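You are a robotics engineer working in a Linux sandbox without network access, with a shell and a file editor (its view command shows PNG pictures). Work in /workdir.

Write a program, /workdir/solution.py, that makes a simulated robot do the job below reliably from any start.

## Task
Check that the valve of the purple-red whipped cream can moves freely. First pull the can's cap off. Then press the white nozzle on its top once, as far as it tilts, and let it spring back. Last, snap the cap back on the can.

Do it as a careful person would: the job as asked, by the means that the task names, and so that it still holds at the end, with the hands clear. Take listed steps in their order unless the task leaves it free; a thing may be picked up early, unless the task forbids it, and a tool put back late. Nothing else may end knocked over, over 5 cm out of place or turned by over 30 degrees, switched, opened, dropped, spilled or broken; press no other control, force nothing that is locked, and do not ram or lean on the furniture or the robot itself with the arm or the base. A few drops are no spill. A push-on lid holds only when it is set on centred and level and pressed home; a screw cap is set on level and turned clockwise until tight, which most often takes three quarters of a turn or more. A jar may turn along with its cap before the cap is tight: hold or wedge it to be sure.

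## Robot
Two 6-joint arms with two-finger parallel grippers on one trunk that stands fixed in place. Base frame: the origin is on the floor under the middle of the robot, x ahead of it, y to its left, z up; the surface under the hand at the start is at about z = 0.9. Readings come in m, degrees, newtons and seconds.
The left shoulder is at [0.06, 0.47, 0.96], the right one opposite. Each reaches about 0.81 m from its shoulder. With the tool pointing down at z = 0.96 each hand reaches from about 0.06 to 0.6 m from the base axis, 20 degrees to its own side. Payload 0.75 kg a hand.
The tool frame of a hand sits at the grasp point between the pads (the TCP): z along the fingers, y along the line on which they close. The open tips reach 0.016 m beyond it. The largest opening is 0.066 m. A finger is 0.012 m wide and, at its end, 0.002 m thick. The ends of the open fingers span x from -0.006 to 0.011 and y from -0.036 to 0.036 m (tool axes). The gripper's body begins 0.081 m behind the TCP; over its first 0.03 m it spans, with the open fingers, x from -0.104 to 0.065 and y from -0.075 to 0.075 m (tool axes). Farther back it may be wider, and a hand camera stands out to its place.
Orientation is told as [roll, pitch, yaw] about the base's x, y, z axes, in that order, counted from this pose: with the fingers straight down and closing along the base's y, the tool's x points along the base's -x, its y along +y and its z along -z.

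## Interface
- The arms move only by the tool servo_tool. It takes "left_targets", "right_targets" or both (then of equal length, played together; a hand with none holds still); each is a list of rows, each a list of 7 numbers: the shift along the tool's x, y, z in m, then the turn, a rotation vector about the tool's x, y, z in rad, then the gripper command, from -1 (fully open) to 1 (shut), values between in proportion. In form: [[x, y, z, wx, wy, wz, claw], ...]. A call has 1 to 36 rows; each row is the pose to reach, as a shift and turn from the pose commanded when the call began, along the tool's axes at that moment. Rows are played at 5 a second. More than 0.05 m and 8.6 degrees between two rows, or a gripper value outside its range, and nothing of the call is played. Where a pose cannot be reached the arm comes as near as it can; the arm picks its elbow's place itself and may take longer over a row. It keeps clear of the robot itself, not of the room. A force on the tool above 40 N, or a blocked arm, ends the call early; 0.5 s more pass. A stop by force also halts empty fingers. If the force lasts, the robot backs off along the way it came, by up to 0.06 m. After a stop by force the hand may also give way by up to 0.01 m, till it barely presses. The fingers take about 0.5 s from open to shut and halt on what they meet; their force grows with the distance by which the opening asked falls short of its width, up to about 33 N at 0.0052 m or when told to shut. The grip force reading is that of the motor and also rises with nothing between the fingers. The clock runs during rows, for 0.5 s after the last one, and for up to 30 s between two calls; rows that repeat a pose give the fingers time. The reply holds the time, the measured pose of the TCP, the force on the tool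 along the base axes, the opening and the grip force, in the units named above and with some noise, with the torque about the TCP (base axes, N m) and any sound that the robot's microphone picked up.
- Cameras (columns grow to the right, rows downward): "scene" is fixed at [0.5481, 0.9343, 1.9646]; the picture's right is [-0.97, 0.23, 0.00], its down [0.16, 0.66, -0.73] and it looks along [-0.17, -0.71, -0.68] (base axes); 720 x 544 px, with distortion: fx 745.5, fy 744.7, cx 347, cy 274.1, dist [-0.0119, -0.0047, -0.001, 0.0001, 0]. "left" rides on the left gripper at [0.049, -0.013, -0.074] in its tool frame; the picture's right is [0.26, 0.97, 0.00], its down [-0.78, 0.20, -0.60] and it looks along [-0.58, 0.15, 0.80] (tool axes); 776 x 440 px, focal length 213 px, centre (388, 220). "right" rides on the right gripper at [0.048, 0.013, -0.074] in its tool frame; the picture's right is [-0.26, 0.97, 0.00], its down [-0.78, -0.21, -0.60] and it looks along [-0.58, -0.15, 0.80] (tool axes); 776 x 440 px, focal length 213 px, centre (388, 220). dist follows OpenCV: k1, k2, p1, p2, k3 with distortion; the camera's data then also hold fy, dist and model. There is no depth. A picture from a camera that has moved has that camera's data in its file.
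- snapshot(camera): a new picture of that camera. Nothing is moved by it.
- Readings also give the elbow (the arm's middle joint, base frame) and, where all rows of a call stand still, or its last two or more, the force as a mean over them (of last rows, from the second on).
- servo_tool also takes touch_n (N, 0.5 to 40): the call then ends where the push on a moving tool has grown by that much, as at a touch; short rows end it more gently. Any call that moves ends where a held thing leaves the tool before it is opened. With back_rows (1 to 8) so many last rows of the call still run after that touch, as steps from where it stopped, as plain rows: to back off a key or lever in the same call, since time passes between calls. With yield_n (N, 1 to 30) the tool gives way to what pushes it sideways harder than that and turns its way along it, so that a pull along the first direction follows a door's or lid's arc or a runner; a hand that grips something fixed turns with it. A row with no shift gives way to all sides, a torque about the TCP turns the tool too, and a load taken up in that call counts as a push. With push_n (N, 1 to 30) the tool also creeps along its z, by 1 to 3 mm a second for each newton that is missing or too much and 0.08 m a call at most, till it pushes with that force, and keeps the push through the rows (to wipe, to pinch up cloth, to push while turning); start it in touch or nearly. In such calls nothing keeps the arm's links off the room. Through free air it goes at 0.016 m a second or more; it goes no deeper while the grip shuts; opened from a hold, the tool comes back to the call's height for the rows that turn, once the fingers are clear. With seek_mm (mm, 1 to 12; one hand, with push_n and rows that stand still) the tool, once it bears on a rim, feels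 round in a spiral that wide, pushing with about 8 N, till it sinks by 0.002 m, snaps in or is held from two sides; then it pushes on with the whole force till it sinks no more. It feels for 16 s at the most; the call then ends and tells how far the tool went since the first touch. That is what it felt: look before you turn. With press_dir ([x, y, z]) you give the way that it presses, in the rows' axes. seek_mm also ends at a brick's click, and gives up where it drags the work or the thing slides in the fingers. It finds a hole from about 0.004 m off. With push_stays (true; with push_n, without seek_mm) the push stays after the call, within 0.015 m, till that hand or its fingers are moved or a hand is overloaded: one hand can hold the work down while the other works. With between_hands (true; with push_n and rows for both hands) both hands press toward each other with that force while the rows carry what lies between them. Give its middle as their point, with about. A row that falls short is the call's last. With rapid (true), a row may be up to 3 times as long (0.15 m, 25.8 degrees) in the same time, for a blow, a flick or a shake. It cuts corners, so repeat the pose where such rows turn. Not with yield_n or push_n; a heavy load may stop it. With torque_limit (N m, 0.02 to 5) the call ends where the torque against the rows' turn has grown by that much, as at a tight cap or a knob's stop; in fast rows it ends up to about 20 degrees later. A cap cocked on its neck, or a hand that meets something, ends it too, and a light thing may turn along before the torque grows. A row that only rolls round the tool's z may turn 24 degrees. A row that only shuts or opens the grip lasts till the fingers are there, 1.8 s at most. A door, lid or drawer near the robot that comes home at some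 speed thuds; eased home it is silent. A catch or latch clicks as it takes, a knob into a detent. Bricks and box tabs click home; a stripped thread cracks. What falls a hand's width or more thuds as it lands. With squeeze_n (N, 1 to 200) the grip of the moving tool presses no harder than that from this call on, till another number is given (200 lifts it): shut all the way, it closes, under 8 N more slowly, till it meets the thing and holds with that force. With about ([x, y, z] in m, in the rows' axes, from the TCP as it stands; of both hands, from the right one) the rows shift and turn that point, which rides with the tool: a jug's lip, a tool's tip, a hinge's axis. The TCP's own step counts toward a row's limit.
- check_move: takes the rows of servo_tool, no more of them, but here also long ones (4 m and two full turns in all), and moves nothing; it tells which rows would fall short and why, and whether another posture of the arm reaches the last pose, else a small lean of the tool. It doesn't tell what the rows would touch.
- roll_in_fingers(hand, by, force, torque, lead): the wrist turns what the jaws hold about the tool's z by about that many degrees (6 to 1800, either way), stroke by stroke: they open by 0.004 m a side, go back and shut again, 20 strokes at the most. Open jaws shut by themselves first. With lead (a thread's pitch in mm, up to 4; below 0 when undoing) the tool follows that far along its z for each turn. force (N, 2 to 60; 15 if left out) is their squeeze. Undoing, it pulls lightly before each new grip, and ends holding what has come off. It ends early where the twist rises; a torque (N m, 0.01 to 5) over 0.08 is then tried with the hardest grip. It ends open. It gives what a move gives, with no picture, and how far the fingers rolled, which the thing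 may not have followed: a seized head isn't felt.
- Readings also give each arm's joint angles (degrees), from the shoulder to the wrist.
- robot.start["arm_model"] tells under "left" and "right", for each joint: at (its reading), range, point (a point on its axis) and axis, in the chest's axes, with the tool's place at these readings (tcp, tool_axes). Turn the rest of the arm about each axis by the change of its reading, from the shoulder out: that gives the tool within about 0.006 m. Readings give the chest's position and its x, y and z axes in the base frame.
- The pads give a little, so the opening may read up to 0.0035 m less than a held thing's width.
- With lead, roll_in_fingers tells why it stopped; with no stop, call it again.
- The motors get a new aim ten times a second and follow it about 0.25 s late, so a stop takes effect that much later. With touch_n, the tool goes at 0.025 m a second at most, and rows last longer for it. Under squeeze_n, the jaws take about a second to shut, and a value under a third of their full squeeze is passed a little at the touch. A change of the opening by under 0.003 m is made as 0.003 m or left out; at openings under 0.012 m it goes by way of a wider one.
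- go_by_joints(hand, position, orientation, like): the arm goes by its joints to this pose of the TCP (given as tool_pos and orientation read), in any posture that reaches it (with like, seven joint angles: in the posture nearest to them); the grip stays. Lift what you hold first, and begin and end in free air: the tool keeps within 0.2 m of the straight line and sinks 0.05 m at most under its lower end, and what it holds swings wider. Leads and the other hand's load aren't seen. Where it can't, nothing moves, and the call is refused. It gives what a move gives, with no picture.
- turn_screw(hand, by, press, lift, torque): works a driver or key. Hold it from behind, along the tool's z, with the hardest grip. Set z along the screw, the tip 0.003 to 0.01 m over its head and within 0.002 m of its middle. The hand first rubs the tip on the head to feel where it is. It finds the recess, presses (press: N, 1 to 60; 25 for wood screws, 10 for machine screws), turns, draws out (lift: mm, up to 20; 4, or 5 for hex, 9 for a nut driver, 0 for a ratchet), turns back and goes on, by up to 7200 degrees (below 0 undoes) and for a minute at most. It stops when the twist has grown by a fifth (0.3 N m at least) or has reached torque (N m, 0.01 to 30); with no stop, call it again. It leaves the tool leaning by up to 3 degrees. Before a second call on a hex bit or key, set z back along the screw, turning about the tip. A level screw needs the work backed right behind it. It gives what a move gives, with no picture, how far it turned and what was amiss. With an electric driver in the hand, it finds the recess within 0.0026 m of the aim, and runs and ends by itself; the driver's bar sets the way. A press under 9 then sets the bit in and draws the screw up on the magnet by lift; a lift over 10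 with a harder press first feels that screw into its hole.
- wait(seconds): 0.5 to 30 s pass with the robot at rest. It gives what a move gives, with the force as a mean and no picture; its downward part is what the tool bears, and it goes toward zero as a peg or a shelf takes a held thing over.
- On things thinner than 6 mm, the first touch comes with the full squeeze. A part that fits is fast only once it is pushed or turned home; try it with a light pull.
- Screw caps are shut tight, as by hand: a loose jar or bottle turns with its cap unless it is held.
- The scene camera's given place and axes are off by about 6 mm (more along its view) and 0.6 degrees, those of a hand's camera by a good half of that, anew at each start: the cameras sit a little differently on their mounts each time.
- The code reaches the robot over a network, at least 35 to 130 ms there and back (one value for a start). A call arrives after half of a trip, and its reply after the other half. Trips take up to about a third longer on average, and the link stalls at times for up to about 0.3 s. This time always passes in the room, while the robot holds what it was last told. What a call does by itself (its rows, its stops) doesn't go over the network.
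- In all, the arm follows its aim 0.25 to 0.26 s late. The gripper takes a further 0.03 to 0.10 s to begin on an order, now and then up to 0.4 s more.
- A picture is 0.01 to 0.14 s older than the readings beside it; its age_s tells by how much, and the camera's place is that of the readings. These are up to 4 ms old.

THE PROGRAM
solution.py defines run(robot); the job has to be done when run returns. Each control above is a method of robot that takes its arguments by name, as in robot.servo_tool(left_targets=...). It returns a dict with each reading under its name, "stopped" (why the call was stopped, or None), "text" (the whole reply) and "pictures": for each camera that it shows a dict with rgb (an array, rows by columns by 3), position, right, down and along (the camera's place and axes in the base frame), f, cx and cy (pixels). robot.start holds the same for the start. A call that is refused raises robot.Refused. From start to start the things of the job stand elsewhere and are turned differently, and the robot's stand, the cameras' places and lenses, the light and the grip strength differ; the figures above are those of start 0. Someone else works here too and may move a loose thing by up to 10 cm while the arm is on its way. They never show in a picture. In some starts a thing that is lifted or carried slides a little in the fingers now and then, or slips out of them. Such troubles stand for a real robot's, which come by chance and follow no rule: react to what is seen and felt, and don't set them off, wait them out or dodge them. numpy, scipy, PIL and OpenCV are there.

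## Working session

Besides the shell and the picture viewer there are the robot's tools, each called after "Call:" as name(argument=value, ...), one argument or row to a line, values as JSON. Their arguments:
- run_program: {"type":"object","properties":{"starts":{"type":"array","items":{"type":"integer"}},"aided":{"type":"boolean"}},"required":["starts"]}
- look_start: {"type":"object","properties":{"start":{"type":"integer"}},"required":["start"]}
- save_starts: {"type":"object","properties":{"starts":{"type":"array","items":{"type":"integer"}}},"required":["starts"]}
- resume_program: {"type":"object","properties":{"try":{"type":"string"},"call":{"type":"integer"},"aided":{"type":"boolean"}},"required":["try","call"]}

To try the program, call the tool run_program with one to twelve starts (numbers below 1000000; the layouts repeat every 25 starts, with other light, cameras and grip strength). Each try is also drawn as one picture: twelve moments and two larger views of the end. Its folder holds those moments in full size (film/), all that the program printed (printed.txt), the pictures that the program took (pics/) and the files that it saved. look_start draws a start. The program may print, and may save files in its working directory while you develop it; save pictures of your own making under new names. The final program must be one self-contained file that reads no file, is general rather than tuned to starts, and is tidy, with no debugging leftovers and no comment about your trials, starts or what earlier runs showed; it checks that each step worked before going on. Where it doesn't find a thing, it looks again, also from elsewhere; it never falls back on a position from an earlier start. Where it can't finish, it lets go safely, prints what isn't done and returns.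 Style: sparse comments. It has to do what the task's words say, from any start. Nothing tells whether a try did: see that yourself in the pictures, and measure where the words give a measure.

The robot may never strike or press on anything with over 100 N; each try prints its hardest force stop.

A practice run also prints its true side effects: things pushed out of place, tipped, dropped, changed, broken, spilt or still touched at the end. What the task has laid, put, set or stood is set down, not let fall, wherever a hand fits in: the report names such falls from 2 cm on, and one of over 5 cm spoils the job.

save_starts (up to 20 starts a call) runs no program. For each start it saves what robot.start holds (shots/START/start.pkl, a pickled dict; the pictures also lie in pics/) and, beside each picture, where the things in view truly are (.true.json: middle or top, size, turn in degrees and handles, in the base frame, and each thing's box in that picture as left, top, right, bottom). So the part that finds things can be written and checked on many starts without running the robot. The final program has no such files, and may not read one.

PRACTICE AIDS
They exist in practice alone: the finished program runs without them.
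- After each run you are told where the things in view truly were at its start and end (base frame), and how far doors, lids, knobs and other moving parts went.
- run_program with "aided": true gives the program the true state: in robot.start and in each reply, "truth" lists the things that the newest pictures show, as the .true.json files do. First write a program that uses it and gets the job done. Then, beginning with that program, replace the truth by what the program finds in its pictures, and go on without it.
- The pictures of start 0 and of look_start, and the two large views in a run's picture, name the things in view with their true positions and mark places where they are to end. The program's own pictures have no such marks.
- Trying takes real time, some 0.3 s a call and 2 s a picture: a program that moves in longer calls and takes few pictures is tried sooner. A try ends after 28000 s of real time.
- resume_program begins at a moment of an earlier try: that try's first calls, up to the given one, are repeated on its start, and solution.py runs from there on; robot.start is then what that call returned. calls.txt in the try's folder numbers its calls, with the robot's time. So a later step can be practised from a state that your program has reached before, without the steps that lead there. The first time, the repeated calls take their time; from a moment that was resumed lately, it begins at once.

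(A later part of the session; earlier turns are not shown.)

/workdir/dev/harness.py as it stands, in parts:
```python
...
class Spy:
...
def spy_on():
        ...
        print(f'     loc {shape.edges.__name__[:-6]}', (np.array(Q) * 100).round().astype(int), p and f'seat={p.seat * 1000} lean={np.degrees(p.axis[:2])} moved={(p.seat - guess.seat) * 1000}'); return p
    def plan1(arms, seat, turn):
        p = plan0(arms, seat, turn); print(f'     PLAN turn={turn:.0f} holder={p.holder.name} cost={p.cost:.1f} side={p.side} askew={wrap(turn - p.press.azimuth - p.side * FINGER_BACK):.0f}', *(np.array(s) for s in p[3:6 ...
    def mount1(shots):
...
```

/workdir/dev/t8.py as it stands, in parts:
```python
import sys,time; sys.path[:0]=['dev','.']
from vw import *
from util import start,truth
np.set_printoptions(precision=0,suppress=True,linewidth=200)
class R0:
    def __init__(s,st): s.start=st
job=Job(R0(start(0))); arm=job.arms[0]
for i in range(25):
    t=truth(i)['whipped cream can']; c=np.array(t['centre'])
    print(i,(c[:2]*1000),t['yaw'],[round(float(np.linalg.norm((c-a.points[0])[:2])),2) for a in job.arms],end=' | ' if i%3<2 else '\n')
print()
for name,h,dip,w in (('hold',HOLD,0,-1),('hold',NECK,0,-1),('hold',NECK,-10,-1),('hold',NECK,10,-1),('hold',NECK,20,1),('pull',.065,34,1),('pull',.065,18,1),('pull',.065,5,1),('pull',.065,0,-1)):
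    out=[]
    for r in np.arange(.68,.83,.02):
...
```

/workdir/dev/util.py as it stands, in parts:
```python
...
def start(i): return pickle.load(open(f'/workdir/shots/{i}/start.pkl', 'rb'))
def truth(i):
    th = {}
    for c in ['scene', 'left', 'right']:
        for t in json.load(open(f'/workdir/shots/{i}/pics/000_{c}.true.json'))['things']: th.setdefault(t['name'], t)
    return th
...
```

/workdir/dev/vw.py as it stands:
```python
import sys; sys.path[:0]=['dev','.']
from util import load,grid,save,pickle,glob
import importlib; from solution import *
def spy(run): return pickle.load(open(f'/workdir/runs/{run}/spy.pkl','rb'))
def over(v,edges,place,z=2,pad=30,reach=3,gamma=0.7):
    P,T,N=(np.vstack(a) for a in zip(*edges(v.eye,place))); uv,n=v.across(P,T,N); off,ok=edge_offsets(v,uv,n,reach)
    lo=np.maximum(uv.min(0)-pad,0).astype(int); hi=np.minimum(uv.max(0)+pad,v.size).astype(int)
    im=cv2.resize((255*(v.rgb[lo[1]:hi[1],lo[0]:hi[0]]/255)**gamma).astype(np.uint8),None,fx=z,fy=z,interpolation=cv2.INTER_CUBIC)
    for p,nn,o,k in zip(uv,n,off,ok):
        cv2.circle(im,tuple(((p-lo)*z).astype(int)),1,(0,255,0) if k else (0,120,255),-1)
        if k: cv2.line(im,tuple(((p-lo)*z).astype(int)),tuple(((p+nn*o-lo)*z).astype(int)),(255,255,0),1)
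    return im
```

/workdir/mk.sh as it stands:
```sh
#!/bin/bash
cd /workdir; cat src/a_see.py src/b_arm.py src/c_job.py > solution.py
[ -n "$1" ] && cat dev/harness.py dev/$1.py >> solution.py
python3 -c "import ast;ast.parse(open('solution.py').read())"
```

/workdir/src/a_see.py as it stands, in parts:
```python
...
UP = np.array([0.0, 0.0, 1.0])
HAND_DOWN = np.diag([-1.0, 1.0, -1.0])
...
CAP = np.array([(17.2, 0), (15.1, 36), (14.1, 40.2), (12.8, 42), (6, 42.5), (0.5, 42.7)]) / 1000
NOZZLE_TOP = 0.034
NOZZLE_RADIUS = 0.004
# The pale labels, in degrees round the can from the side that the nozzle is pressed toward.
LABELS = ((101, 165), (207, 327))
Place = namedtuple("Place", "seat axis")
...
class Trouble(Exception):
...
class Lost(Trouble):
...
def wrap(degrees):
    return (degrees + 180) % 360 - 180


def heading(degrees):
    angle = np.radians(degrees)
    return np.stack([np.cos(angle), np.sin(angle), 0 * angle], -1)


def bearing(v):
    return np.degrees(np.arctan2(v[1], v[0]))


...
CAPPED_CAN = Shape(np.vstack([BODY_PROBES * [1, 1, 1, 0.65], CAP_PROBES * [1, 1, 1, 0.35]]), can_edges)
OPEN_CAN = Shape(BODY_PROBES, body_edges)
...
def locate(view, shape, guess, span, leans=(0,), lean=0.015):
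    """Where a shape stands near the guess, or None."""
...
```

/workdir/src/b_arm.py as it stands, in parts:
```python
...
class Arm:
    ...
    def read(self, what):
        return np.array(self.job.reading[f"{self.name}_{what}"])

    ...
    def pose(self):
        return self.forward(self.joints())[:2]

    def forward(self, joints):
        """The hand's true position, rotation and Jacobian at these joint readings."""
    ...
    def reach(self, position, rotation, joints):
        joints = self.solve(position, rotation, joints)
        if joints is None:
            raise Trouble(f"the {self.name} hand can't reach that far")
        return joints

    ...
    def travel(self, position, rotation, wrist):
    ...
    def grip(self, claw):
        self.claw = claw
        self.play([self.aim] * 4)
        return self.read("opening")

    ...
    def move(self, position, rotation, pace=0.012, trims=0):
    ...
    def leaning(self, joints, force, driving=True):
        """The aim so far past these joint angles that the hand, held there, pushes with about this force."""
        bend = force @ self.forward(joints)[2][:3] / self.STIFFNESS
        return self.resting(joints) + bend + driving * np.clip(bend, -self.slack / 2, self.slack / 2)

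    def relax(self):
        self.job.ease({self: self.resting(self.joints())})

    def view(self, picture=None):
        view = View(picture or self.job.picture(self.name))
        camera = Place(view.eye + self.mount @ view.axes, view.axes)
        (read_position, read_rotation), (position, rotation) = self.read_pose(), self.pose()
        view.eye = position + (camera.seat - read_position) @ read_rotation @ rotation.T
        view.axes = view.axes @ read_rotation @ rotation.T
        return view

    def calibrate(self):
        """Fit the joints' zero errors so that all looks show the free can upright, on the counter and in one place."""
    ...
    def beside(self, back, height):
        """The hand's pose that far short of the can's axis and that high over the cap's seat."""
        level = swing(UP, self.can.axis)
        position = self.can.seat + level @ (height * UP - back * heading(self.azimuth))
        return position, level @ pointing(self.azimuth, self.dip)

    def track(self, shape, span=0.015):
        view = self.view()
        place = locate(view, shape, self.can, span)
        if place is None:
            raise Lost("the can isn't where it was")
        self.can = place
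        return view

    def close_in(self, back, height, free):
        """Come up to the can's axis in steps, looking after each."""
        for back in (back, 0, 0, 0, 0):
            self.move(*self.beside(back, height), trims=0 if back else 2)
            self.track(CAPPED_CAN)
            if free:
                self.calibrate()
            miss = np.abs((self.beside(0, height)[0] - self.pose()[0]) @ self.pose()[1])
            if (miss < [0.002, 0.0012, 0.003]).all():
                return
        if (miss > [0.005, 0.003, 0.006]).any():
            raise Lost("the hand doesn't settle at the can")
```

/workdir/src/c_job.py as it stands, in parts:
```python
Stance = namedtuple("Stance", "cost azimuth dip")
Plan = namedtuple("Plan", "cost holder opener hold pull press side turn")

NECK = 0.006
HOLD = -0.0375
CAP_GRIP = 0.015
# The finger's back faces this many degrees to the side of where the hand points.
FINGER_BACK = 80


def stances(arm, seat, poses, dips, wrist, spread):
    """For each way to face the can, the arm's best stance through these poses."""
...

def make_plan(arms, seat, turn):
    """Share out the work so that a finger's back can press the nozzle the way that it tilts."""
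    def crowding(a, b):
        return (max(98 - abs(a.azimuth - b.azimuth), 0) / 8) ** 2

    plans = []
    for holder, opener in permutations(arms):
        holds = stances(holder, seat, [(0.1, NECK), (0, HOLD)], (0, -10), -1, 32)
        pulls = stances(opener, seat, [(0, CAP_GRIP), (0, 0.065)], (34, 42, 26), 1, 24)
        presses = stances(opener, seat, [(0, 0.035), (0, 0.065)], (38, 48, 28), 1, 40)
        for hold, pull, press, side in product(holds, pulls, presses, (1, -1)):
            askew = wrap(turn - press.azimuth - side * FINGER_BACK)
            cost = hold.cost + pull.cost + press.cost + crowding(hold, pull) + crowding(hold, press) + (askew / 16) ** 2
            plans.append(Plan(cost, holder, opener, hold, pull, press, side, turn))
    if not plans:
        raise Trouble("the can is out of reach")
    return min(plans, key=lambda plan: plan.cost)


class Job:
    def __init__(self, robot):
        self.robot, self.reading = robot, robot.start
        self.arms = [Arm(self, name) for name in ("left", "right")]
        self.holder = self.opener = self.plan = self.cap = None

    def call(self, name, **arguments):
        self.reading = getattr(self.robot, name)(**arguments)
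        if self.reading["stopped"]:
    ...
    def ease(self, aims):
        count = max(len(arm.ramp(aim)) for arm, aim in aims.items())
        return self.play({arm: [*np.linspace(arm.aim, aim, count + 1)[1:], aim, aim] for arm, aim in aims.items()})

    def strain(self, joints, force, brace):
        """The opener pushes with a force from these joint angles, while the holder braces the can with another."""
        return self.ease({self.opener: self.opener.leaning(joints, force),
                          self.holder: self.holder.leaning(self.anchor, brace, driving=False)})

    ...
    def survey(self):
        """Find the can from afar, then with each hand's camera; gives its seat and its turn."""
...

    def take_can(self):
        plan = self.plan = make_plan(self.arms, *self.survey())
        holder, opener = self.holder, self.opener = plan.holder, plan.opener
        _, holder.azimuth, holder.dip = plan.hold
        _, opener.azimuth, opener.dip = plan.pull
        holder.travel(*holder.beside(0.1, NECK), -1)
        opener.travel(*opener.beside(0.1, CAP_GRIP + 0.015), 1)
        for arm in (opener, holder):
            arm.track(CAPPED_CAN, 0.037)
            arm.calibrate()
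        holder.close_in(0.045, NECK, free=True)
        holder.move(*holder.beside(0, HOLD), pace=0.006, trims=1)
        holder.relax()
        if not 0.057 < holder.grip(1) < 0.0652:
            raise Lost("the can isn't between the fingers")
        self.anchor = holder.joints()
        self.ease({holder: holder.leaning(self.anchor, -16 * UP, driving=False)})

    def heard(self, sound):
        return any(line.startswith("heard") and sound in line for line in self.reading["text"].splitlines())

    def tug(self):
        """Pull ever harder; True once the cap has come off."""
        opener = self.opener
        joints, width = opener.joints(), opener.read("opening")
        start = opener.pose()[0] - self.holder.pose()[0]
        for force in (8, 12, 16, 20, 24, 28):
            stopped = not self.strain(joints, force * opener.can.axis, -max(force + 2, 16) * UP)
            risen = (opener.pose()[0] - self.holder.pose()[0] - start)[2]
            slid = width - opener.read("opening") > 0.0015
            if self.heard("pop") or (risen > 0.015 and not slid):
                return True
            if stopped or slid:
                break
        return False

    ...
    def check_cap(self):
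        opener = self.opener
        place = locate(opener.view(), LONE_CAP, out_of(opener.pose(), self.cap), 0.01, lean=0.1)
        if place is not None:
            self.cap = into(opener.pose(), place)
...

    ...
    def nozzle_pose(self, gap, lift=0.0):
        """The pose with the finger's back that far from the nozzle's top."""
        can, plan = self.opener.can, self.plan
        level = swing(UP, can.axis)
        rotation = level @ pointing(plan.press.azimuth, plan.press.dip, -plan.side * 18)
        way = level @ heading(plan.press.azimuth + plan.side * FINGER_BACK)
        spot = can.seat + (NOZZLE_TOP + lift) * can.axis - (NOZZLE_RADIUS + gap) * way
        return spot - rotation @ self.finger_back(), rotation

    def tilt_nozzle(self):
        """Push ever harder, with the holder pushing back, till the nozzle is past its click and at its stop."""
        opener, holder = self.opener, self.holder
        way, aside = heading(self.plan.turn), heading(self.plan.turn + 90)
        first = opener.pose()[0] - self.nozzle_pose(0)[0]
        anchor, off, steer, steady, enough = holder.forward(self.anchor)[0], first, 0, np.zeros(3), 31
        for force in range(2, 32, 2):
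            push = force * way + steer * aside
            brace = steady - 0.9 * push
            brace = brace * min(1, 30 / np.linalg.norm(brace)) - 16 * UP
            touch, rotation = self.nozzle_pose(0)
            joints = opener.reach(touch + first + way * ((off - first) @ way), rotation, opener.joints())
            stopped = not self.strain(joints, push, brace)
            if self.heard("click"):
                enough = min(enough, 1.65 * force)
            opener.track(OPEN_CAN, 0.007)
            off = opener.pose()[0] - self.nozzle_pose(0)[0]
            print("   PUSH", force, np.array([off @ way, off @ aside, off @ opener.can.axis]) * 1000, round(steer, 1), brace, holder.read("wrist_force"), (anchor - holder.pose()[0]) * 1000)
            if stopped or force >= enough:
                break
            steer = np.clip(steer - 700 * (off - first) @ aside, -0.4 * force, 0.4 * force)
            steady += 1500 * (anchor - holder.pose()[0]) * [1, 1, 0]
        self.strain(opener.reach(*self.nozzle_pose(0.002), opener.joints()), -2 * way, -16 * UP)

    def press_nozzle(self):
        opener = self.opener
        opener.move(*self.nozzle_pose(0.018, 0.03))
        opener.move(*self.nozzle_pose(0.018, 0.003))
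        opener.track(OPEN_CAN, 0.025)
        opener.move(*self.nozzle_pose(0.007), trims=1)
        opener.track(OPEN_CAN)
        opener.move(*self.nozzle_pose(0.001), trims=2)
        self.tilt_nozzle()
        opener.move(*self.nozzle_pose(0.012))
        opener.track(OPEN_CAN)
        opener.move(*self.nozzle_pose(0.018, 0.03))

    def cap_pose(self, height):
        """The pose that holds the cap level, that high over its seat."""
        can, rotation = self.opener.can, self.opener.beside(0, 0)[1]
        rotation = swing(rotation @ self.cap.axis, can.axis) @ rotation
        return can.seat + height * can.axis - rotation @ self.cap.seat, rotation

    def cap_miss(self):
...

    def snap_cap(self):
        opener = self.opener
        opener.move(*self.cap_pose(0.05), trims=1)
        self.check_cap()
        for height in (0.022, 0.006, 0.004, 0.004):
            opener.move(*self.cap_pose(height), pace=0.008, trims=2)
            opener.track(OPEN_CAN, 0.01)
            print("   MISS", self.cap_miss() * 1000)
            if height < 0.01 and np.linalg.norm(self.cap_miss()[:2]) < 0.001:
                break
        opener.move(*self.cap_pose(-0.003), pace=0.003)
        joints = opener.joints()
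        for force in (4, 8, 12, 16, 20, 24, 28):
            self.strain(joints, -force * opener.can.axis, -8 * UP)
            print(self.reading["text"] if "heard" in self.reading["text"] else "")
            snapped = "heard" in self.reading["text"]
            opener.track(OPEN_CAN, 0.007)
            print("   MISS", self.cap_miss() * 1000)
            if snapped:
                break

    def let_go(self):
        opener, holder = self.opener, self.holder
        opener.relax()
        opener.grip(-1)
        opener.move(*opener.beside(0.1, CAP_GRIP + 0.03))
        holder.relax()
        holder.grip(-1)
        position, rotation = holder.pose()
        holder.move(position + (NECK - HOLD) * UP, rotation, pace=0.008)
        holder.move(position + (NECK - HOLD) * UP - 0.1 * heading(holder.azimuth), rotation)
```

```bash
cd /workdir && cat > dev/lg.sh <<'E'
#!/bin/bash
# usage: lg.sh run [from-call] [width]
sed -n "/^#${2:-1} /,\$p" /workdir/runs/$1/log.txt | grep -v " snap \|^  File\|^    [a-z~^]\|Traceback\|^ *~*^\|^$" | sed 's/\[ */[/g; s/  */ /g; s/\.0 / /g; s/\. / /g; s/ t=[0-9.]* / /' | cut -c1-${3:-190}
E
dev/lg.sh 019_start23 28 200 | grep -v "loc body \[.. [89]. \|move miss" | sed 's/op=[0-9.]* //; s/press_nozzle.//; s/p=\[[^]]*\] //' | awk '/tilt_nozzle/{sub(/cap=.*noz/,"noz")} {print}' | grep -v "^#.* move l"; dev/lg.sh 019_start15 28 | grep -v "loc body \[.. [89]. \|move miss" | sed 's/op=[0-9.]* //; s/press_nozzle.//; s/p=\[[^]]*\] //' | awk '/tilt_nozzle/{sub(/cap=.*noz/,"noz")} {print}'
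```

```text
#28 move1/move l F=[1 -1 -7] can=[394 96 984]/0/-176 cap=[394 96 1088]/0/-176 
#29 move1/move l F=[-4 7 0] can=[394 96 984]/0/-176 cap=[394 96 1088]/0/-176 
 loc can [83 84 84 84 84] seat=[393.6 95.5 1064.3] lean=[0.4 -0.2] moved=[0.8 -0.5 0.3]
#31 pull_cap/relax l F=[-2 3 -3] can=[394 96 984]/0/-176 cap=[394 96 1088]/0/-176 
#32 pull_cap/grip l F=[-1 3 0] can=[394 96 984]/0/-176 cap=[394 96 1088]/0/-176 
 loc can [81 79 79 79 79] seat=[393.5 95.4 1064.1] lean=[0.4 -0.2] moved=[-0.1 -0.1 -0.2]
#34 pull_cap/tug l F=[-1 2 -8] can=[394 96 984]/0/-176 cap=[394 94 1103]/2/-176 ['heard: pop'] 
#35 move1/move l F=[-9 11 -9] can=[394 96 984]/0/-176 cap=[394 95 1132]/0/-176 
 loc cap [94 85 86 86 86] seat=[392.4 95.1 1108.3] lean=[1.8 -1.6] moved=[-0.8 0.7 -0 ]
 CAP [13.6 -0.1 11.1] [-43.8 0.3 -37 ]
#37 move1/move l F=[-17 8 -9] can=[394 95 984]/0/-176 cap=[437 103 1142]/13/134 noz=0.0,-0 
#38 move1/move l F=[16 -8 6] can=[394 95 984]/0/-176 cap=[436 102 1114]/14/132 noz=0.0,-0 
#40 move1/move l F=[18 -10 5] can=[394 95 984]/0/-176 cap=[426 98 1109]/14/132 noz=0.0,0 
#41 move1/move l F=[13 -7 3] can=[394 95 984]/0/-176 cap=[425 99 1111]/14/132 noz=0.0,0 
#43 move1/move l F=[16 -9 5] can=[394 95 984]/0/-176 cap=[420 98 1114]/14/132 noz=0.0,0 
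#44 move1/move l F=[-4 3 0] can=[394 95 984]/0/-176 cap=[420 97 1111]/14/132 noz=0.0,-0 
#45 move1/move l F=[14 -6 2] can=[393 95 984]/0/-176 cap=[420 97 1111]/14/132 noz=0.0,-0 
#46 tilt_nozzle l F=[5 -2 -1] can=[393 95 984]/0/-176 noz=1.2,-0.9 
 PUSH 2 [0.2 -0.1 -0.6] 0 [1.8 0.3 -16 ] [-2.4 -2.6 13.3] [0.5 0.2 -0 ]
#48 tilt_nozzle l F=[2 2 -5] can=[394 95 984]/0/-176 noz=2.8,-1.9 
 PUSH 4 [0.8 0 -0.7] -0.3 [4.4 0.6 -16 ] [-4.5 -2.3 13.6] [0.5 0.2 0.1]
#50 tilt_nozzle l F=[13 -3 2] can=[394 95 984]/0/-176 noz=3.9,-1.9 
 PUSH 6 [1.7 0.3 -0.5] -0.7 [6.9 0.8 -16 ] [-5.6 0.7 15.3] [0.4 0.2 0.1]
#52 tilt_nozzle l F=[24 -8 7] can=[394 95 984]/0/-176 noz=5.6,-1.9 
 PUSH 8 [2.9 0.3 -0.7] -1.2 [9.3 0.9 -16 ] [-7.2 0.6 15.4] [0.3 0.2 0.1]
#54 tilt_nozzle l F=[24 -5 7] can=[394 95 984]/0/-176 noz=6.8,-2.1 
 PUSH 10 [3.4 0.4 -0.2] -1.8 [11.7 1 -16 ] [-10.3 0.7 16 ] [0.4 0.1 0.2]
#56 tilt_nozzle l F=[15 -2 -1] can=[393 95 984]/0/-176 noz=9.3,-1.9 ['heard: click'] 
 PUSH 12 [4.7 -0.1 -0.5] -2.4 [14.1 0.8 -16 ] [-14.4 -1.8 16 ] [0.6 -0.1 0.2]
#58 tilt_nozzle l F=[29 -7 6] can=[393 95 984]/0/-176 noz=10.3,-1.3 
 PUSH 14 [5.4 -0.4 -0.5] -2.7 [16.9 0.7 -16 ] [-13.1 4.8 16.2] [0.4 0.1 0.2]
#60 tilt_nozzle l F=[32 -7 7] can=[393 95 984]/0/-176 noz=11.6,-1.5 
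 PUSH 16 [6.2 -0.4 -0.4] -2.8 [19.3 1 -16 ] [-19.4 -4.7 15.2] [0.3 0.1 0.3]
#62 tilt_nozzle l F=[34 -7 6] can=[393 95 984]/0/-176 noz=12.8,-1.4 
 PUSH 18 [7.2 -0.3 -0.6] -2.9 [21.6 1.3 -16 ] [-18.9 -0.8 15.6] [0.6 -0.2 0.3]
#64 tilt_nozzle l F=[34 -7 8] can=[392 95 984]/1/-177 noz=13.3,-1.7 
 PUSH 20 [7.3 -0.4 -0.8] -3 [24.3 1.1 -16 ] [-25.7 -3 14.4] [1.6 -0.7 0.3]
#66 tilt_nozzle l F=[-13 8 -8] can=[394 94 984]/0/-178 noz=-0.0,-0 
#67 move1/move l F=[-15 8 -8] can=[394 94 984]/0/-178 cap=[426 102 1115]/15/131 noz=-0.0,-0 
#69 move1/move l F=[-15 9 -10] can=[394 94 984]/0/-178 cap=[435 100 1143]/15/132 noz=0.0,-0 
#70 move1/move l F=[12 -12 6] can=[394 94 984]/0/-178 cap=[388 99 1134]/7/-169 noz=0.0,-0 
 loc cap [96 80 80 80 80] seat=[385.6 101.4 1111 ] lean=[4.4 -6.8] moved=[-8.2 8.8 -5 ]
 CAP [25.2 -0.4 5.3] [-48.1 0.1 -31.1]
#72 move1/move l F=[11 -13 5] can=[394 94 984]/0/-178 cap=[394 92 1112]/1/-169 noz=0.0,0 
#73 move1/move l F=[-10 10 -5] can=[394 94 984]/0/-178 cap=[397 92 1112]/1/-169 noz=0.0,-0 
#74 move1/move l F=[12 -12 5] can=[394 94 984]/0/-178 cap=[395 93 1110]/1/-169 noz=0.0,0 
 MISS [0.5 -0.1 22.3]
#76 move1/move l F=[0 -3 8] can=[394 94 984]/0/-178 cap=[394 91 1095]/1/-169 noz=0.0,0 
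#77 move1/move l F=[11 -14 4] can=[394 94 984]/0/-178 cap=[395 93 1095]/1/-169 noz=0.0,0 
#78 move1/move l F=[12 -12 4] can=[394 94 984]/0/-178 cap=[395 94 1094]/0/-169 noz=0.0,0 
 MISS [0.3 -0.4 6.1]
#80 move1/move l F=[3 -1 10] can=[394 94 984]/0/-178 cap=[393 92 1089]/1/-170 noz=0.0,0 
#81 body/snap_cap l F=[3 -3 12] can=[394 94 984]/0/-178 cap=[393 92 1089]/1/-170 noz=0.0,0 
 MISS [-0.8 -2 0.8]
#83 body/snap_cap l F=[3 -5 20] can=[394 94 984]/0/-178 cap=[393 92 1089]/1/-170 noz=0.0,0 
 MISS [-1 -2.2 0.7]
#85 body/snap_cap l F=[-3 5 17] can=[394 94 984]/0/-178 cap=[394 94 1088]/0/-170 noz=0.0,0 ['heard: snap'] 
clock: 90.0
left_tool_pos: [0.4002, 0.0882, 1.0875]
left_orientation: [4.3, -56.5, -53.0]
left_wrist_force: [-3.2, 5.0, 17.3]
left_mean force: [-3.97, 5.23, 18.47]
left_ft_torque: [-0.15, 0.02, -0.1]
left_opening: 0.0299
left_grip_force: 29.3
left_joint angles: [48.5, -1.5, 0.0, 103.9, -1.9, 21.1, -0.7]
left_elbow: [0.094, 0.4311, 1.261]
right_tool_pos: [0.4022, 0.091, 1.0227]
right_orientation: [47.1, -86.6, 10.4]
right_wrist_force: [2.3, 3.5, 8.2]
right_mean force: [3.06, 2.92, 8.38]
right_ft_torque: [-0.17, 0.27, 0.05]
right_opening: 0.0632
right_grip_force: 29.1
right_joint angles: [59.1, 30.3, 0.0, 91.6, 3.1, -29.5, -0.2]
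right_elbow: [0.1642, -0.2963, 1.1888]
left joints allow a turn about the tool's z of: [170.0, -170.0]
right joints allow a turn about the tool's z of: [170.0, -170.0]
chest position: [-0.0004, -0.0, 0.9598]
chest axes: [[1.0, 0.0, 0.0004], [0.0, 1.0, -0.0001], [-0.0004, 0.0001, 1.0]]
heard: snap
 MISS [-0.7 0.2 -0.6]
#87 let_go/relax l F=[3 -2 5] can=[394 94 984]/0/-178 cap=[394 94 1088]/0/-170 noz=0.0,0 
#88 let_go/grip l F=[2 -4 3] can=[394 94 984]/0/-178 cap=[394 94 1088]/0/-170 noz=0.0,0 
#89 move1/move l F=[10 -9 5] can=[394 94 984]/0/-178 cap=[394 94 1088]/0/-170 noz=0.0,0 
#90 let_go/relax r F=[1 1 0] can=[394 94 984]/0/-178 cap=[394 94 1088]/0/-170 noz=0.0,0 
#91 let_go/grip r F=[3 4 0] can=[394 94 984]/0/-178 cap=[394 94 1088]/0/-170 noz=0.0,0 
#92 move1/move r F=[0 -2 -10] can=[394 94 984]/0/-178 cap=[394 94 1088]/0/-170 noz=0.0,0 
#93 move1/move r F=[9 16 -3] can=[394 94 984]/0/-178 cap=[394 94 1088]/0/-170 noz=0.0,0 
 loc can [79 72 72 72 72] seat=[397.9 64 1065.2] lean=[0.9 -0.5] moved=[0 -0.5 0 ]
#29 pull_cap/tug l F=[3 -4 -12] can=[394 60 984]/0/25 cap=[394 60 1088]/0/25 
#30 pull_cap/tug l F=[1 -3 -5] can=[394 60 984]/0/25 cap=[394 59 1108]/3/25 ['heard: pop'] 
#31 move1/move l F=[-9 12 -8] can=[394 60 984]/0/25 cap=[394 61 1135]/1/26 
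 loc cap [92 79 79 79 79] seat=[396.8 66.5 1112 ] lean=[2.4 -2.8] moved=[-1.1 1.6 -0.3]
 CAP [13.8 -0.5 9.1] [-44.3 -0.8 -36.4]
#33 move1/move l F=[10 -14 5] can=[394 60 984]/0/25 cap=[364 30 1143]/14/36 noz=-0.0,-0 
#34 move1/move l F=[11 -15 5] can=[394 60 984]/0/25 cap=[361 32 1118]/13/36 noz=-0.0,0 
#36 move1/move l F=[-3 2 4] can=[394 60 984]/0/25 cap=[368 35 1114]/14/36 noz=-0.0,-0 
#37 move1/move l F=[2 -3 -8] can=[394 60 984]/0/25 cap=[372 37 1117]/14/36 noz=-0.0,-0 
#39 move1/move l F=[4 -8 -2] can=[394 60 984]/0/25 cap=[375 41 1115]/14/36 noz=-0.0,0 
#40 move1/move l F=[-5 9 -2] can=[394 60 984]/0/25 cap=[377 42 1116]/14/36 noz=0.1,0 
#41 move1/move l F=[-7 10 -5] can=[394 60 984]/0/25 cap=[375 39 1116]/14/36 noz=0.0,0 
#42 tilt_nozzle l F=[-4 2 -4] can=[394 60 984]/0/25 noz=0.4,0 
 PUSH 2 [1.8 -0.3 2.8] 0 [-1.6 -0.9 -16 ] [3.6 2.9 15.1] [-0.4 0.6 0.2]
#44 tilt_nozzle l F=[-8 4 -4] can=[394 60 984]/0/25 noz=4.0,-0.4 
 PUSH 4 [3.9 0.1 3.3] -0.2 [-3.8 -0.8 -16 ] [5.1 0.3 13.4] [-0.4 0.5 0.3]
#46 tilt_nozzle l F=[-9 3 -4] can=[394 60 984]/0/25 noz=6.4,-0.2 
 PUSH 6 [6.6 -0.5 6.1] -0.6 [-6.1 -0.6 -16 ] [4.1 0.5 15.8] [-0.3 0.4 0.3]
#48 tilt_nozzle l F=[-10 0 -3] can=[394 60 984]/0/25 noz=9.5,-0.5 ['heard: click'] 
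 PUSH 8 [8.5 -0.7 6.4] -0.6 [-8.1 -0.9 -16 ] [10.3 2.3 16.1] [-0.2 0.3 0.3]
#50 tilt_nozzle l F=[-7 -5 3] can=[394 60 984]/0/25 noz=11.9,-0.8 
 PUSH 10 [10.2 -0.5 6.9] -0.5 [-9.9 -1.5 -16 ] [9 0.1 12.9] [-0.2 0.3 0.3]
#52 tilt_nozzle l F=[-6 7 -5] can=[392 61 984]/1/25 noz=-0.0,-0 
 loc body [24 75 75 56 75] seat=[394.8 65.7 1066.2] lean=[0.6 -0.5] moved=[-2.9 1.6 0.5]
 PUSH 12 [34.4 -0.4 8 ] -0.4 [-11.7 -1.9 -16 ] [9.8 1.1 14.1] [2.4 -0.7 -0.4]
#54 tilt_nozzle l F=[-6 4 -3] can=[392 61 984]/1/26 noz=-0.0,-0 
 loc body [17 39 38 39 39] None
<run_path>.Lost: the can isn't where it was
```

```bash
cd /workdir && cat > dev/inhand.py <<'E'
import sys; sys.path[:0]=['dev','.']
from vw import *
np.set_printoptions(precision=1,suppress=True,linewidth=200)
L=spy(sys.argv[1]); h=sys.argv[2]; last=None; op=None
for n,o in enumerate(L):
    if h+'_tool_pos' not in o or n<int(sys.argv[3]): continue
    t=[t for t in o.get('truth',[]) if t['name']=='can cap']
    if not t: continue
    R=Rotation.from_euler('xyz',o[h+'_orientation'],True).as_matrix()@HAND_DOWN
    d=(np.array(t[0]['centre'])-o[h+'_tool_pos'])@R*1000
    if last is None or np.linalg.norm(d-last)>1.8 or abs(o[h+'_opening']-op)>0.0005: print(n,o['clock'],d,o[h+'_opening'],o[h+'_grip_force'],t[0]['tilt']); last=d; op=o[h+'_opening']
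E
python3 dev/inhand.py 019_start23 left 32; python3 dev/inhand.py 019_start15 left 27
```

```text
32 39.9 [-5.1 -0.4 -4.3] 0.0348 29.7 0
37 46.3 [-4.3 -1.  -4. ] 0.0336 26.6 13
70 75.7 [ 5.3 -1.6 -7.2] 0.0299 29.1 7
88 93.3 [ 3.8 -0.4 -7.4] 0.0658 0.1 0
89 96.2 [-55.   -1.8  89.8] 0.0658 0.1 0
93 103.9 [-57.   -0.8  89.8] 0.0658 0.0 0
27 35.0 [-6.7 -4.  -5. ] 0.0337 33.4 0
34 43.2 [-5.2 -5.1 -5.6] 0.0337 32.8 13
```

View /workdir/runs/019_start23/film.png

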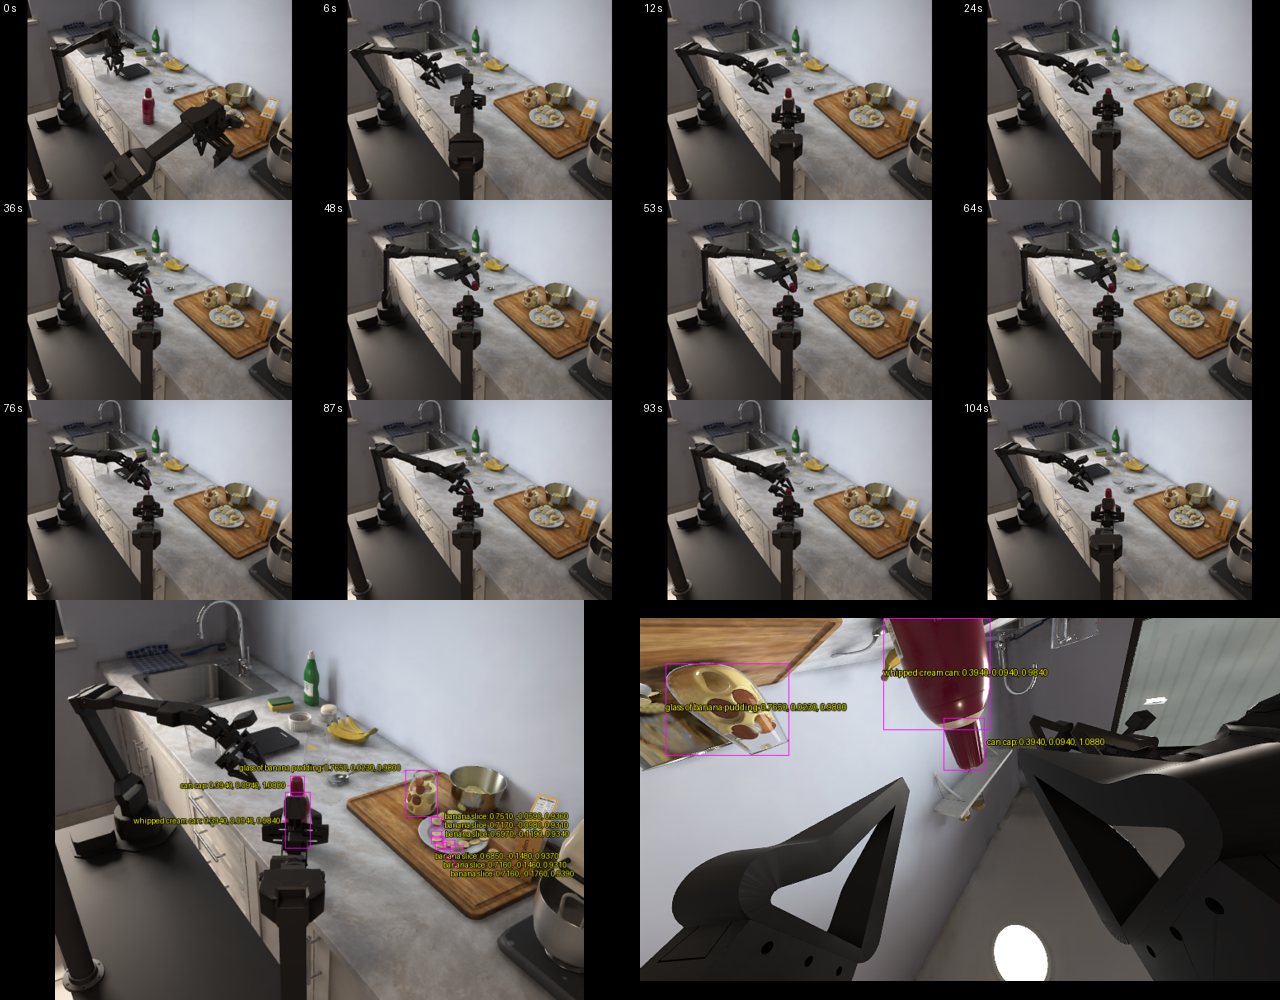

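```bash
cd /workdir && python3 - <<'E'
a=open('src/a_see.py').read()
a=a.replace("NOZZLE_TOP = 0.034\nNOZZLE_RADIUS = 0.004\n","")
open('src/a_see.py','w').write(a)
b=open('src/b_arm.py').read()
i=b.index('    def track(self'); j=b.index('    def close_in(')
b=b[:i]+'''    def glance(self, shape, span):
        place = locate(self.view(), shape, self.can, span)
        self.can = place or self.can
        return place is not None

    def track(self, shape, span=0.015):
        if not self.glance(shape, span):
            raise Lost("the can isn't where it was")

'''+b[j:]
open('src/b_arm.py','w').write(b)
c=open('src/c_job.py').read()
c=c.replace('Plan = namedtuple("Plan", "cost holder opener hold pull press side turn")','Plan = namedtuple("Plan", "cost holder opener take shift hold pull press side turn")')
c=c.replace("HOLD = -0.0375\nCAP_GRIP = 0.015\n","HOLD = -0.0375\nCARRY = -0.05\nCAP_GRIP = 0.013\nNOZZLE = 0.03\nNOZZLE_RADIUS = 0.0065\n")
i=c.index('def make_plan('); j=c.index('class Job:')
c=c[:i]+'''def plans(holder, opener, seat, turn, shifts):
    """Ways for a finger's back to press the nozzle the way that it tilts; with shifts, the holder moves the can first."""
    def crowding(a, b):
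        return (max(98 - abs(a.azimuth - b.azimuth), 0) / 8) ** 2

    takes = stances(holder, seat, [(0.1, NECK), (0, NECK), (0, HOLD)], (0, -10), -1, 32)
    for shift in shifts or [np.zeros(3)]:
        pulls = stances(opener, seat + shift, [(0, CAP_GRIP), (0, 0.065)], (34, 42, 26), 1, 24)
        presses = stances(opener, seat + shift, [(0, NOZZLE), (0, 0.065)], (38, 48, 28), 1, 40)
        for take in takes if pulls else ():
            holds = [take]
            if shifts:
                holds = stances(holder, seat + shift, [(0, CARRY)], [take.dip], -1, 32)
            for hold in holds:
                pull = min(pulls, key=lambda pull: pull.cost + crowding(hold, pull))
                twist = hold.azimuth - take.azimuth
                cost = (take.cost + hold.cost) / 2 + pull.cost + crowding(hold, pull) + (twist / 30) ** 2
                for press, side in product(presses, (1, -1)):
                    askew = wrap(turn + twist - press.azimuth - side * FINGER_BACK)
                    total = cost + press.cost + crowding(hold, press) + (askew / 16) ** 2 + 15 * np.linalg.norm(shift)
                    yield Plan(total, holder, opener, take, shifts and shift, hold, pull, press, side, turn + twist)


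def make_plan(arms, seat, turn, nearest):
    """The easiest plan. The can is moved only if that helps much, and to no smaller x than nearest."""
    def best(shifts):
        found = (plan for pair in permutations(arms) for plan in plans(*pair, seat, turn, shifts))
        return min(found, key=lambda plan: plan.cost, default=None)

    plan = best(None)
    if plan is None or plan.cost > 5:
        inward = max(nearest, min(seat[0], 0.46)) - seat[0]
        sideways = [y for y in np.arange(-0.16, 0.17, 0.04) if abs(seat[1] + y) < max(0.1, abs(seat[1]) + 0.01)]
        moving = best([np.array([min(inward, 0), y, 0]) for y in sideways])
        if moving and (plan is None or moving.cost + 3.5 < plan.cost):
            plan = moving
    if plan is None:
        raise Trouble("the can is out of reach")
    return plan


'''+c[j:]
i=c.index('    def take_can(self):'); j=c.index('    def heard(')
c=c[:i]+'''    def take_can(self):
        seat, turn = self.survey()
        plan = self.plan = make_plan(self.arms, seat, turn, seat[0] - 0.03)
        holder, opener = self.holder, self.opener = plan.holder, plan.opener
        _, holder.azimuth, holder.dip = plan.take
        _, opener.azimuth, opener.dip = plan.pull
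        shift = np.zeros(3) if plan.shift is None else plan.shift
        position, rotation = opener.beside(0.1, CAP_GRIP + 0.015)
        opener.travel(position + shift, rotation, 1)
        holder.travel(*holder.beside(0.1, NECK), -1)
        for arm in (opener, holder):
            arm.track(CAPPED_CAN, 0.037)
            arm.calibrate()
        holder.close_in(0.045, NECK, free=True)
        holder.move(*holder.beside(0, HOLD if plan.shift is None else CARRY), pace=0.006, trims=1)
        holder.relax()
        if not 0.057 < holder.grip(1) < 0.0652:
            raise Lost("the can isn't between the fingers")
        if plan.shift is not None:
            self.carry(shift, plan.hold.azimuth - plan.take.azimuth)
        self.anchor = holder.joints()
        self.ease({holder: holder.leaning(self.anchor, -16 * UP, driving=False)})

    def carry(self, shift, twist):
        holder, opener = self.holder, self.opener
        position, rotation = holder.pose()
        turned = Rotation.from_euler("z", twist, degrees=True).as_matrix() @ rotation
        holder.move(position + 0.02 * UP, rotation, pace=0.006, trims=1)
        holder.move(position + shift + 0.014 * UP, turned, pace=0.008, trims=1)
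        holder.move(position + shift - 0.004 * UP, turned, pace=0.004)
        holder.azimuth += twist
        for arm in self.arms:
            arm.can = Place(arm.can.seat + shift, arm.can.axis)

'''+c[j:]
c=c.replace("spot = can.seat + (NOZZLE_TOP + lift) * can.axis","spot = can.seat + (NOZZLE + lift) * can.axis")
i=c.index('    def tilt_nozzle(self):'); j=c.index('    def cap_pose(')
c=c[:i]+'''    def tilt_nozzle(self):
        """Push ever harder, with the holder pushing back, till the nozzle is past its click and at its stop."""
        opener, holder = self.opener, self.holder
        way, anchor = heading(self.plan.turn), holder.forward(self.anchor)[0]
        off = opener.pose()[0] - self.nozzle_pose(0)[0]
        line, steer, steady, enough = (off - way * (off @ way)) * [1, 1, 0], np.zeros(3), np.zeros(3), 30
        for force in range(2, 32, 2):
            push = force * (way - 0.15 * UP) + steer
            brace = (steady - 0.9 * push) * [1, 1, 0]
            brace = brace * min(1, 30 / np.linalg.norm(brace)) - 16 * UP
            touch, rotation = self.nozzle_pose(0)
            joints = opener.reach(touch + line + way * (off @ way), rotation, opener.joints())
            stopped = not self.strain(joints, push, brace)
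            if self.heard("click"):
                enough = min(enough, 1.75 * force + 2)
            seen = opener.glance(OPEN_CAN, 0.007)
            off = opener.pose()[0] - self.nozzle_pose(0)[0]
            print("   PUSH", force, np.array([off @ way, (off - line) @ np.cross(UP, way), off @ opener.can.axis]) * 1000, steer, holder.read("wrist_force"), (anchor - holder.pose()[0]) * 1000)
            if stopped or force >= enough or off @ way > 0.018 or np.linalg.norm(opener.read("wrist_force")) > 36.5:
                break
            limit = 2 + 0.3 * force
            steer = np.clip(steer - 700 * seen * (off - line - way * (off @ way)), -limit, limit)
            steady += 1500 * (anchor - holder.pose()[0])
        self.strain(opener.reach(*self.nozzle_pose(0.002), opener.joints()), -2 * way, -16 * UP)

    def press_nozzle(self):
        opener = self.opener
        opener.move(*self.nozzle_pose(0.016, 0.034))
        opener.move(*self.nozzle_pose(0.016, 0.003))
        opener.track(OPEN_CAN, 0.025)
        opener.move(*self.nozzle_pose(0.007), trims=1)
        opener.track(OPEN_CAN)
        opener.move(*self.nozzle_pose(0.002), trims=1)
        self.tilt_nozzle()
        opener.move(*self.nozzle_pose(0.012))
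        opener.glance(OPEN_CAN, 0.015)
        opener.move(*self.nozzle_pose(0.016, 0.034))

'''+c[j:]
i=c.index('    def snap_cap(self):')
c=c[:i]+'''    def snap_cap(self):
        opener = self.opener
        opener.move(*self.cap_pose(0.05), trims=1)
        self.check_cap()
        for height in (0.02, 0.005, 0.003, 0.003, 0.003):
            opener.move(*self.cap_pose(height), pace=0.008, trims=2 if height < 0.01 else 0)
            opener.track(OPEN_CAN, 0.01)
            print("   MISS", self.cap_miss() * 1000)
            if height < 0.01 and np.linalg.norm(self.cap_miss()[:2]) < 0.001:
                break
        for force in (3, 8, 13, 18, 23, 28):
            self.strain(opener.joints(), -force * opener.can.axis, -10 * UP)
            snapped = self.heard("snap")
            opener.glance(OPEN_CAN, 0.007)
            print("   MISS", self.cap_miss() * 1000)
            if snapped:
                break

    def let_go(self):
        opener, holder, plan = self.opener, self.holder, self.plan
        opener.relax()
        opener.grip(-1)
        opener.move(*opener.beside(0.1, CAP_GRIP + 0.03))
        holder.relax()
        if plan.shift is not None:
            self.carry(-plan.shift, plan.take.azimuth - plan.hold.azimuth)
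            holder.relax()
        holder.grip(-1)
        position, rotation = holder.pose()
        rise = (NECK - (HOLD if plan.shift is None else CARRY)) * UP
        holder.move(position + rise, rotation, pace=0.008)
        holder.move(position + rise - 0.1 * heading(holder.azimuth), rotation)
'''
open('src/c_job.py','w').write(c)
h=open('dev/harness.py').read()
h=h.replace("def plan1(arms, seat, turn):\n        p = plan0(arms, seat, turn);","def plan1(arms, seat, turn, *a):\n        p = plan0(arms, seat, turn, *a);").replace("askew={wrap(turn - p","shift={p.shift is not None and p.shift * 1000} askew={wrap(p.turn - p").replace("for s in p[3:6]","for s in (p.take, p.hold, p.pull, p.press)")
open('dev/harness.py','w').write(h)
open('dev/t9.py','w').write('''import sys,time; sys.path[:0]=['dev','.']
from vw import *
from util import start,truth
np.set_printoptions(precision=0,suppress=True,linewidth=200)
class R0:
    def __init__(s,st): s.start=st
job=Job(R0(start(0)))
for i in range(25):
    t=truth(i)['whipped cream can']; c=np.array([*t['centre'][:2],1.0645]); t0=time.time()
    p=make_plan(job.arms,c,t['yaw'],c[0]-.03); s=c+(0 if p.shift is None else p.shift)
    off=lambda st,a,at:f"{st.azimuth-bearing(at-a.points[0]):.0f}/{st.dip}"
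    print(i,p.holder.name[0],f"{p.cost:.1f}",'' if p.shift is None else f"{p.shift[:2]*1000} tw={p.hold.azimuth-p.take.azimuth:.0f}",off(p.take,p.holder,c),off(p.hold,p.holder,s),off(p.pull,p.opener,s),off(p.press,p.opener,s),f"skew={wrap(p.turn-p.press.azimuth-p.side*FINGER_BACK):.0f} sep={abs(p.press.azimuth-p.hold.azimuth):.0f} r={np.linalg.norm((s-p.opener.points[0])[:2]):.2f} {time.time()-t0:.0f}s")
''')
E
./mk.sh x1; python3 dev/t9.py
```

```text
0 l 2.5  0/-10 0/-10 0/42 24/38 skew=2 sep=120 r=0.48 2s
1 r 2.2  8/0 8/0 8/26 8/28 skew=11 sep=101 r=0.67 1s
2 l 2.7  -16/0 -16/0 0/42 -24/38 skew=-14 sep=92 r=0.51 1s
3 r 4.7  8/0 8/0 0/26 0/28 skew=-7 sep=96 r=0.69 2s
4 r 3.0  16/0 16/0 0/42 32/38 skew=15 sep=93 r=0.56 1s
5 l 0.9  0/0 0/0 0/34 -8/28 skew=-6 sep=98 r=0.65 0s
6 r 0.6  0/-10 0/-10 0/42 -16/38 skew=-1 sep=116 r=0.54 1s
7 l 0.6  0/0 0/0 0/42 16/38 skew=4 sep=125 r=0.48 1s
8 r 1.1  0/0 0/0 0/34 -24/28 skew=-6 sep=121 r=0.60 1s
9 l 0.6  -8/-10 -8/-10 0/42 -8/38 skew=-4 sep=96 r=0.56 1s
10 l 1.0  0/0 0/0 0/42 -16/38 skew=-12 sep=96 r=0.53 1s
11 r 1.4  8/0 8/0 0/34 24/38 skew=8 sep=95 r=0.59 1s
12 r 1.7  8/0 8/0 0/34 16/28 skew=6 sep=94 r=0.65 1s
13 r 1.5  8/0 8/0 0/34 16/38 skew=16 sep=97 r=0.59 1s
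14 r 2.1  16/0 16/0 0/42 24/38 skew=14 sep=97 r=0.56 1s
15 r 0.1  0/0 0/0 0/42 0/38 skew=-3 sep=109 r=0.53 1s
16 r 1.7  16/0 16/0 0/42 24/38 skew=10 sep=100 r=0.58 0s
17 r 4.5 [-30.  40.] tw=-12 24/0 8/0 -8/26 0/28 skew=15 sep=93 r=0.66 5s
18 l 0.5  0/0 0/0 0/42 16/38 skew=4 sep=140 r=0.43 1s
19 r 0.1  0/0 0/0 0/34 0/38 skew=3 sep=105 r=0.59 1s
20 r 3.6  24/0 24/0 0/34 16/28 skew=17 sep=100 r=0.65 1s
21 l 0.4  0/0 0/0 0/42 16/38 skew=2 sep=131 r=0.54 1s
22 l 4.2  -8/-10 -8/-10 0/34 40/28 skew=20 sep=142 r=0.59 1s
23 r 2.3  0/0 0/0 0/42 -40/38 skew=-8 sep=148 r=0.50 1s
24 r 0.5  0/0 0/0 0/34 -16/28 skew=0 sep=131 r=0.63 1s
```

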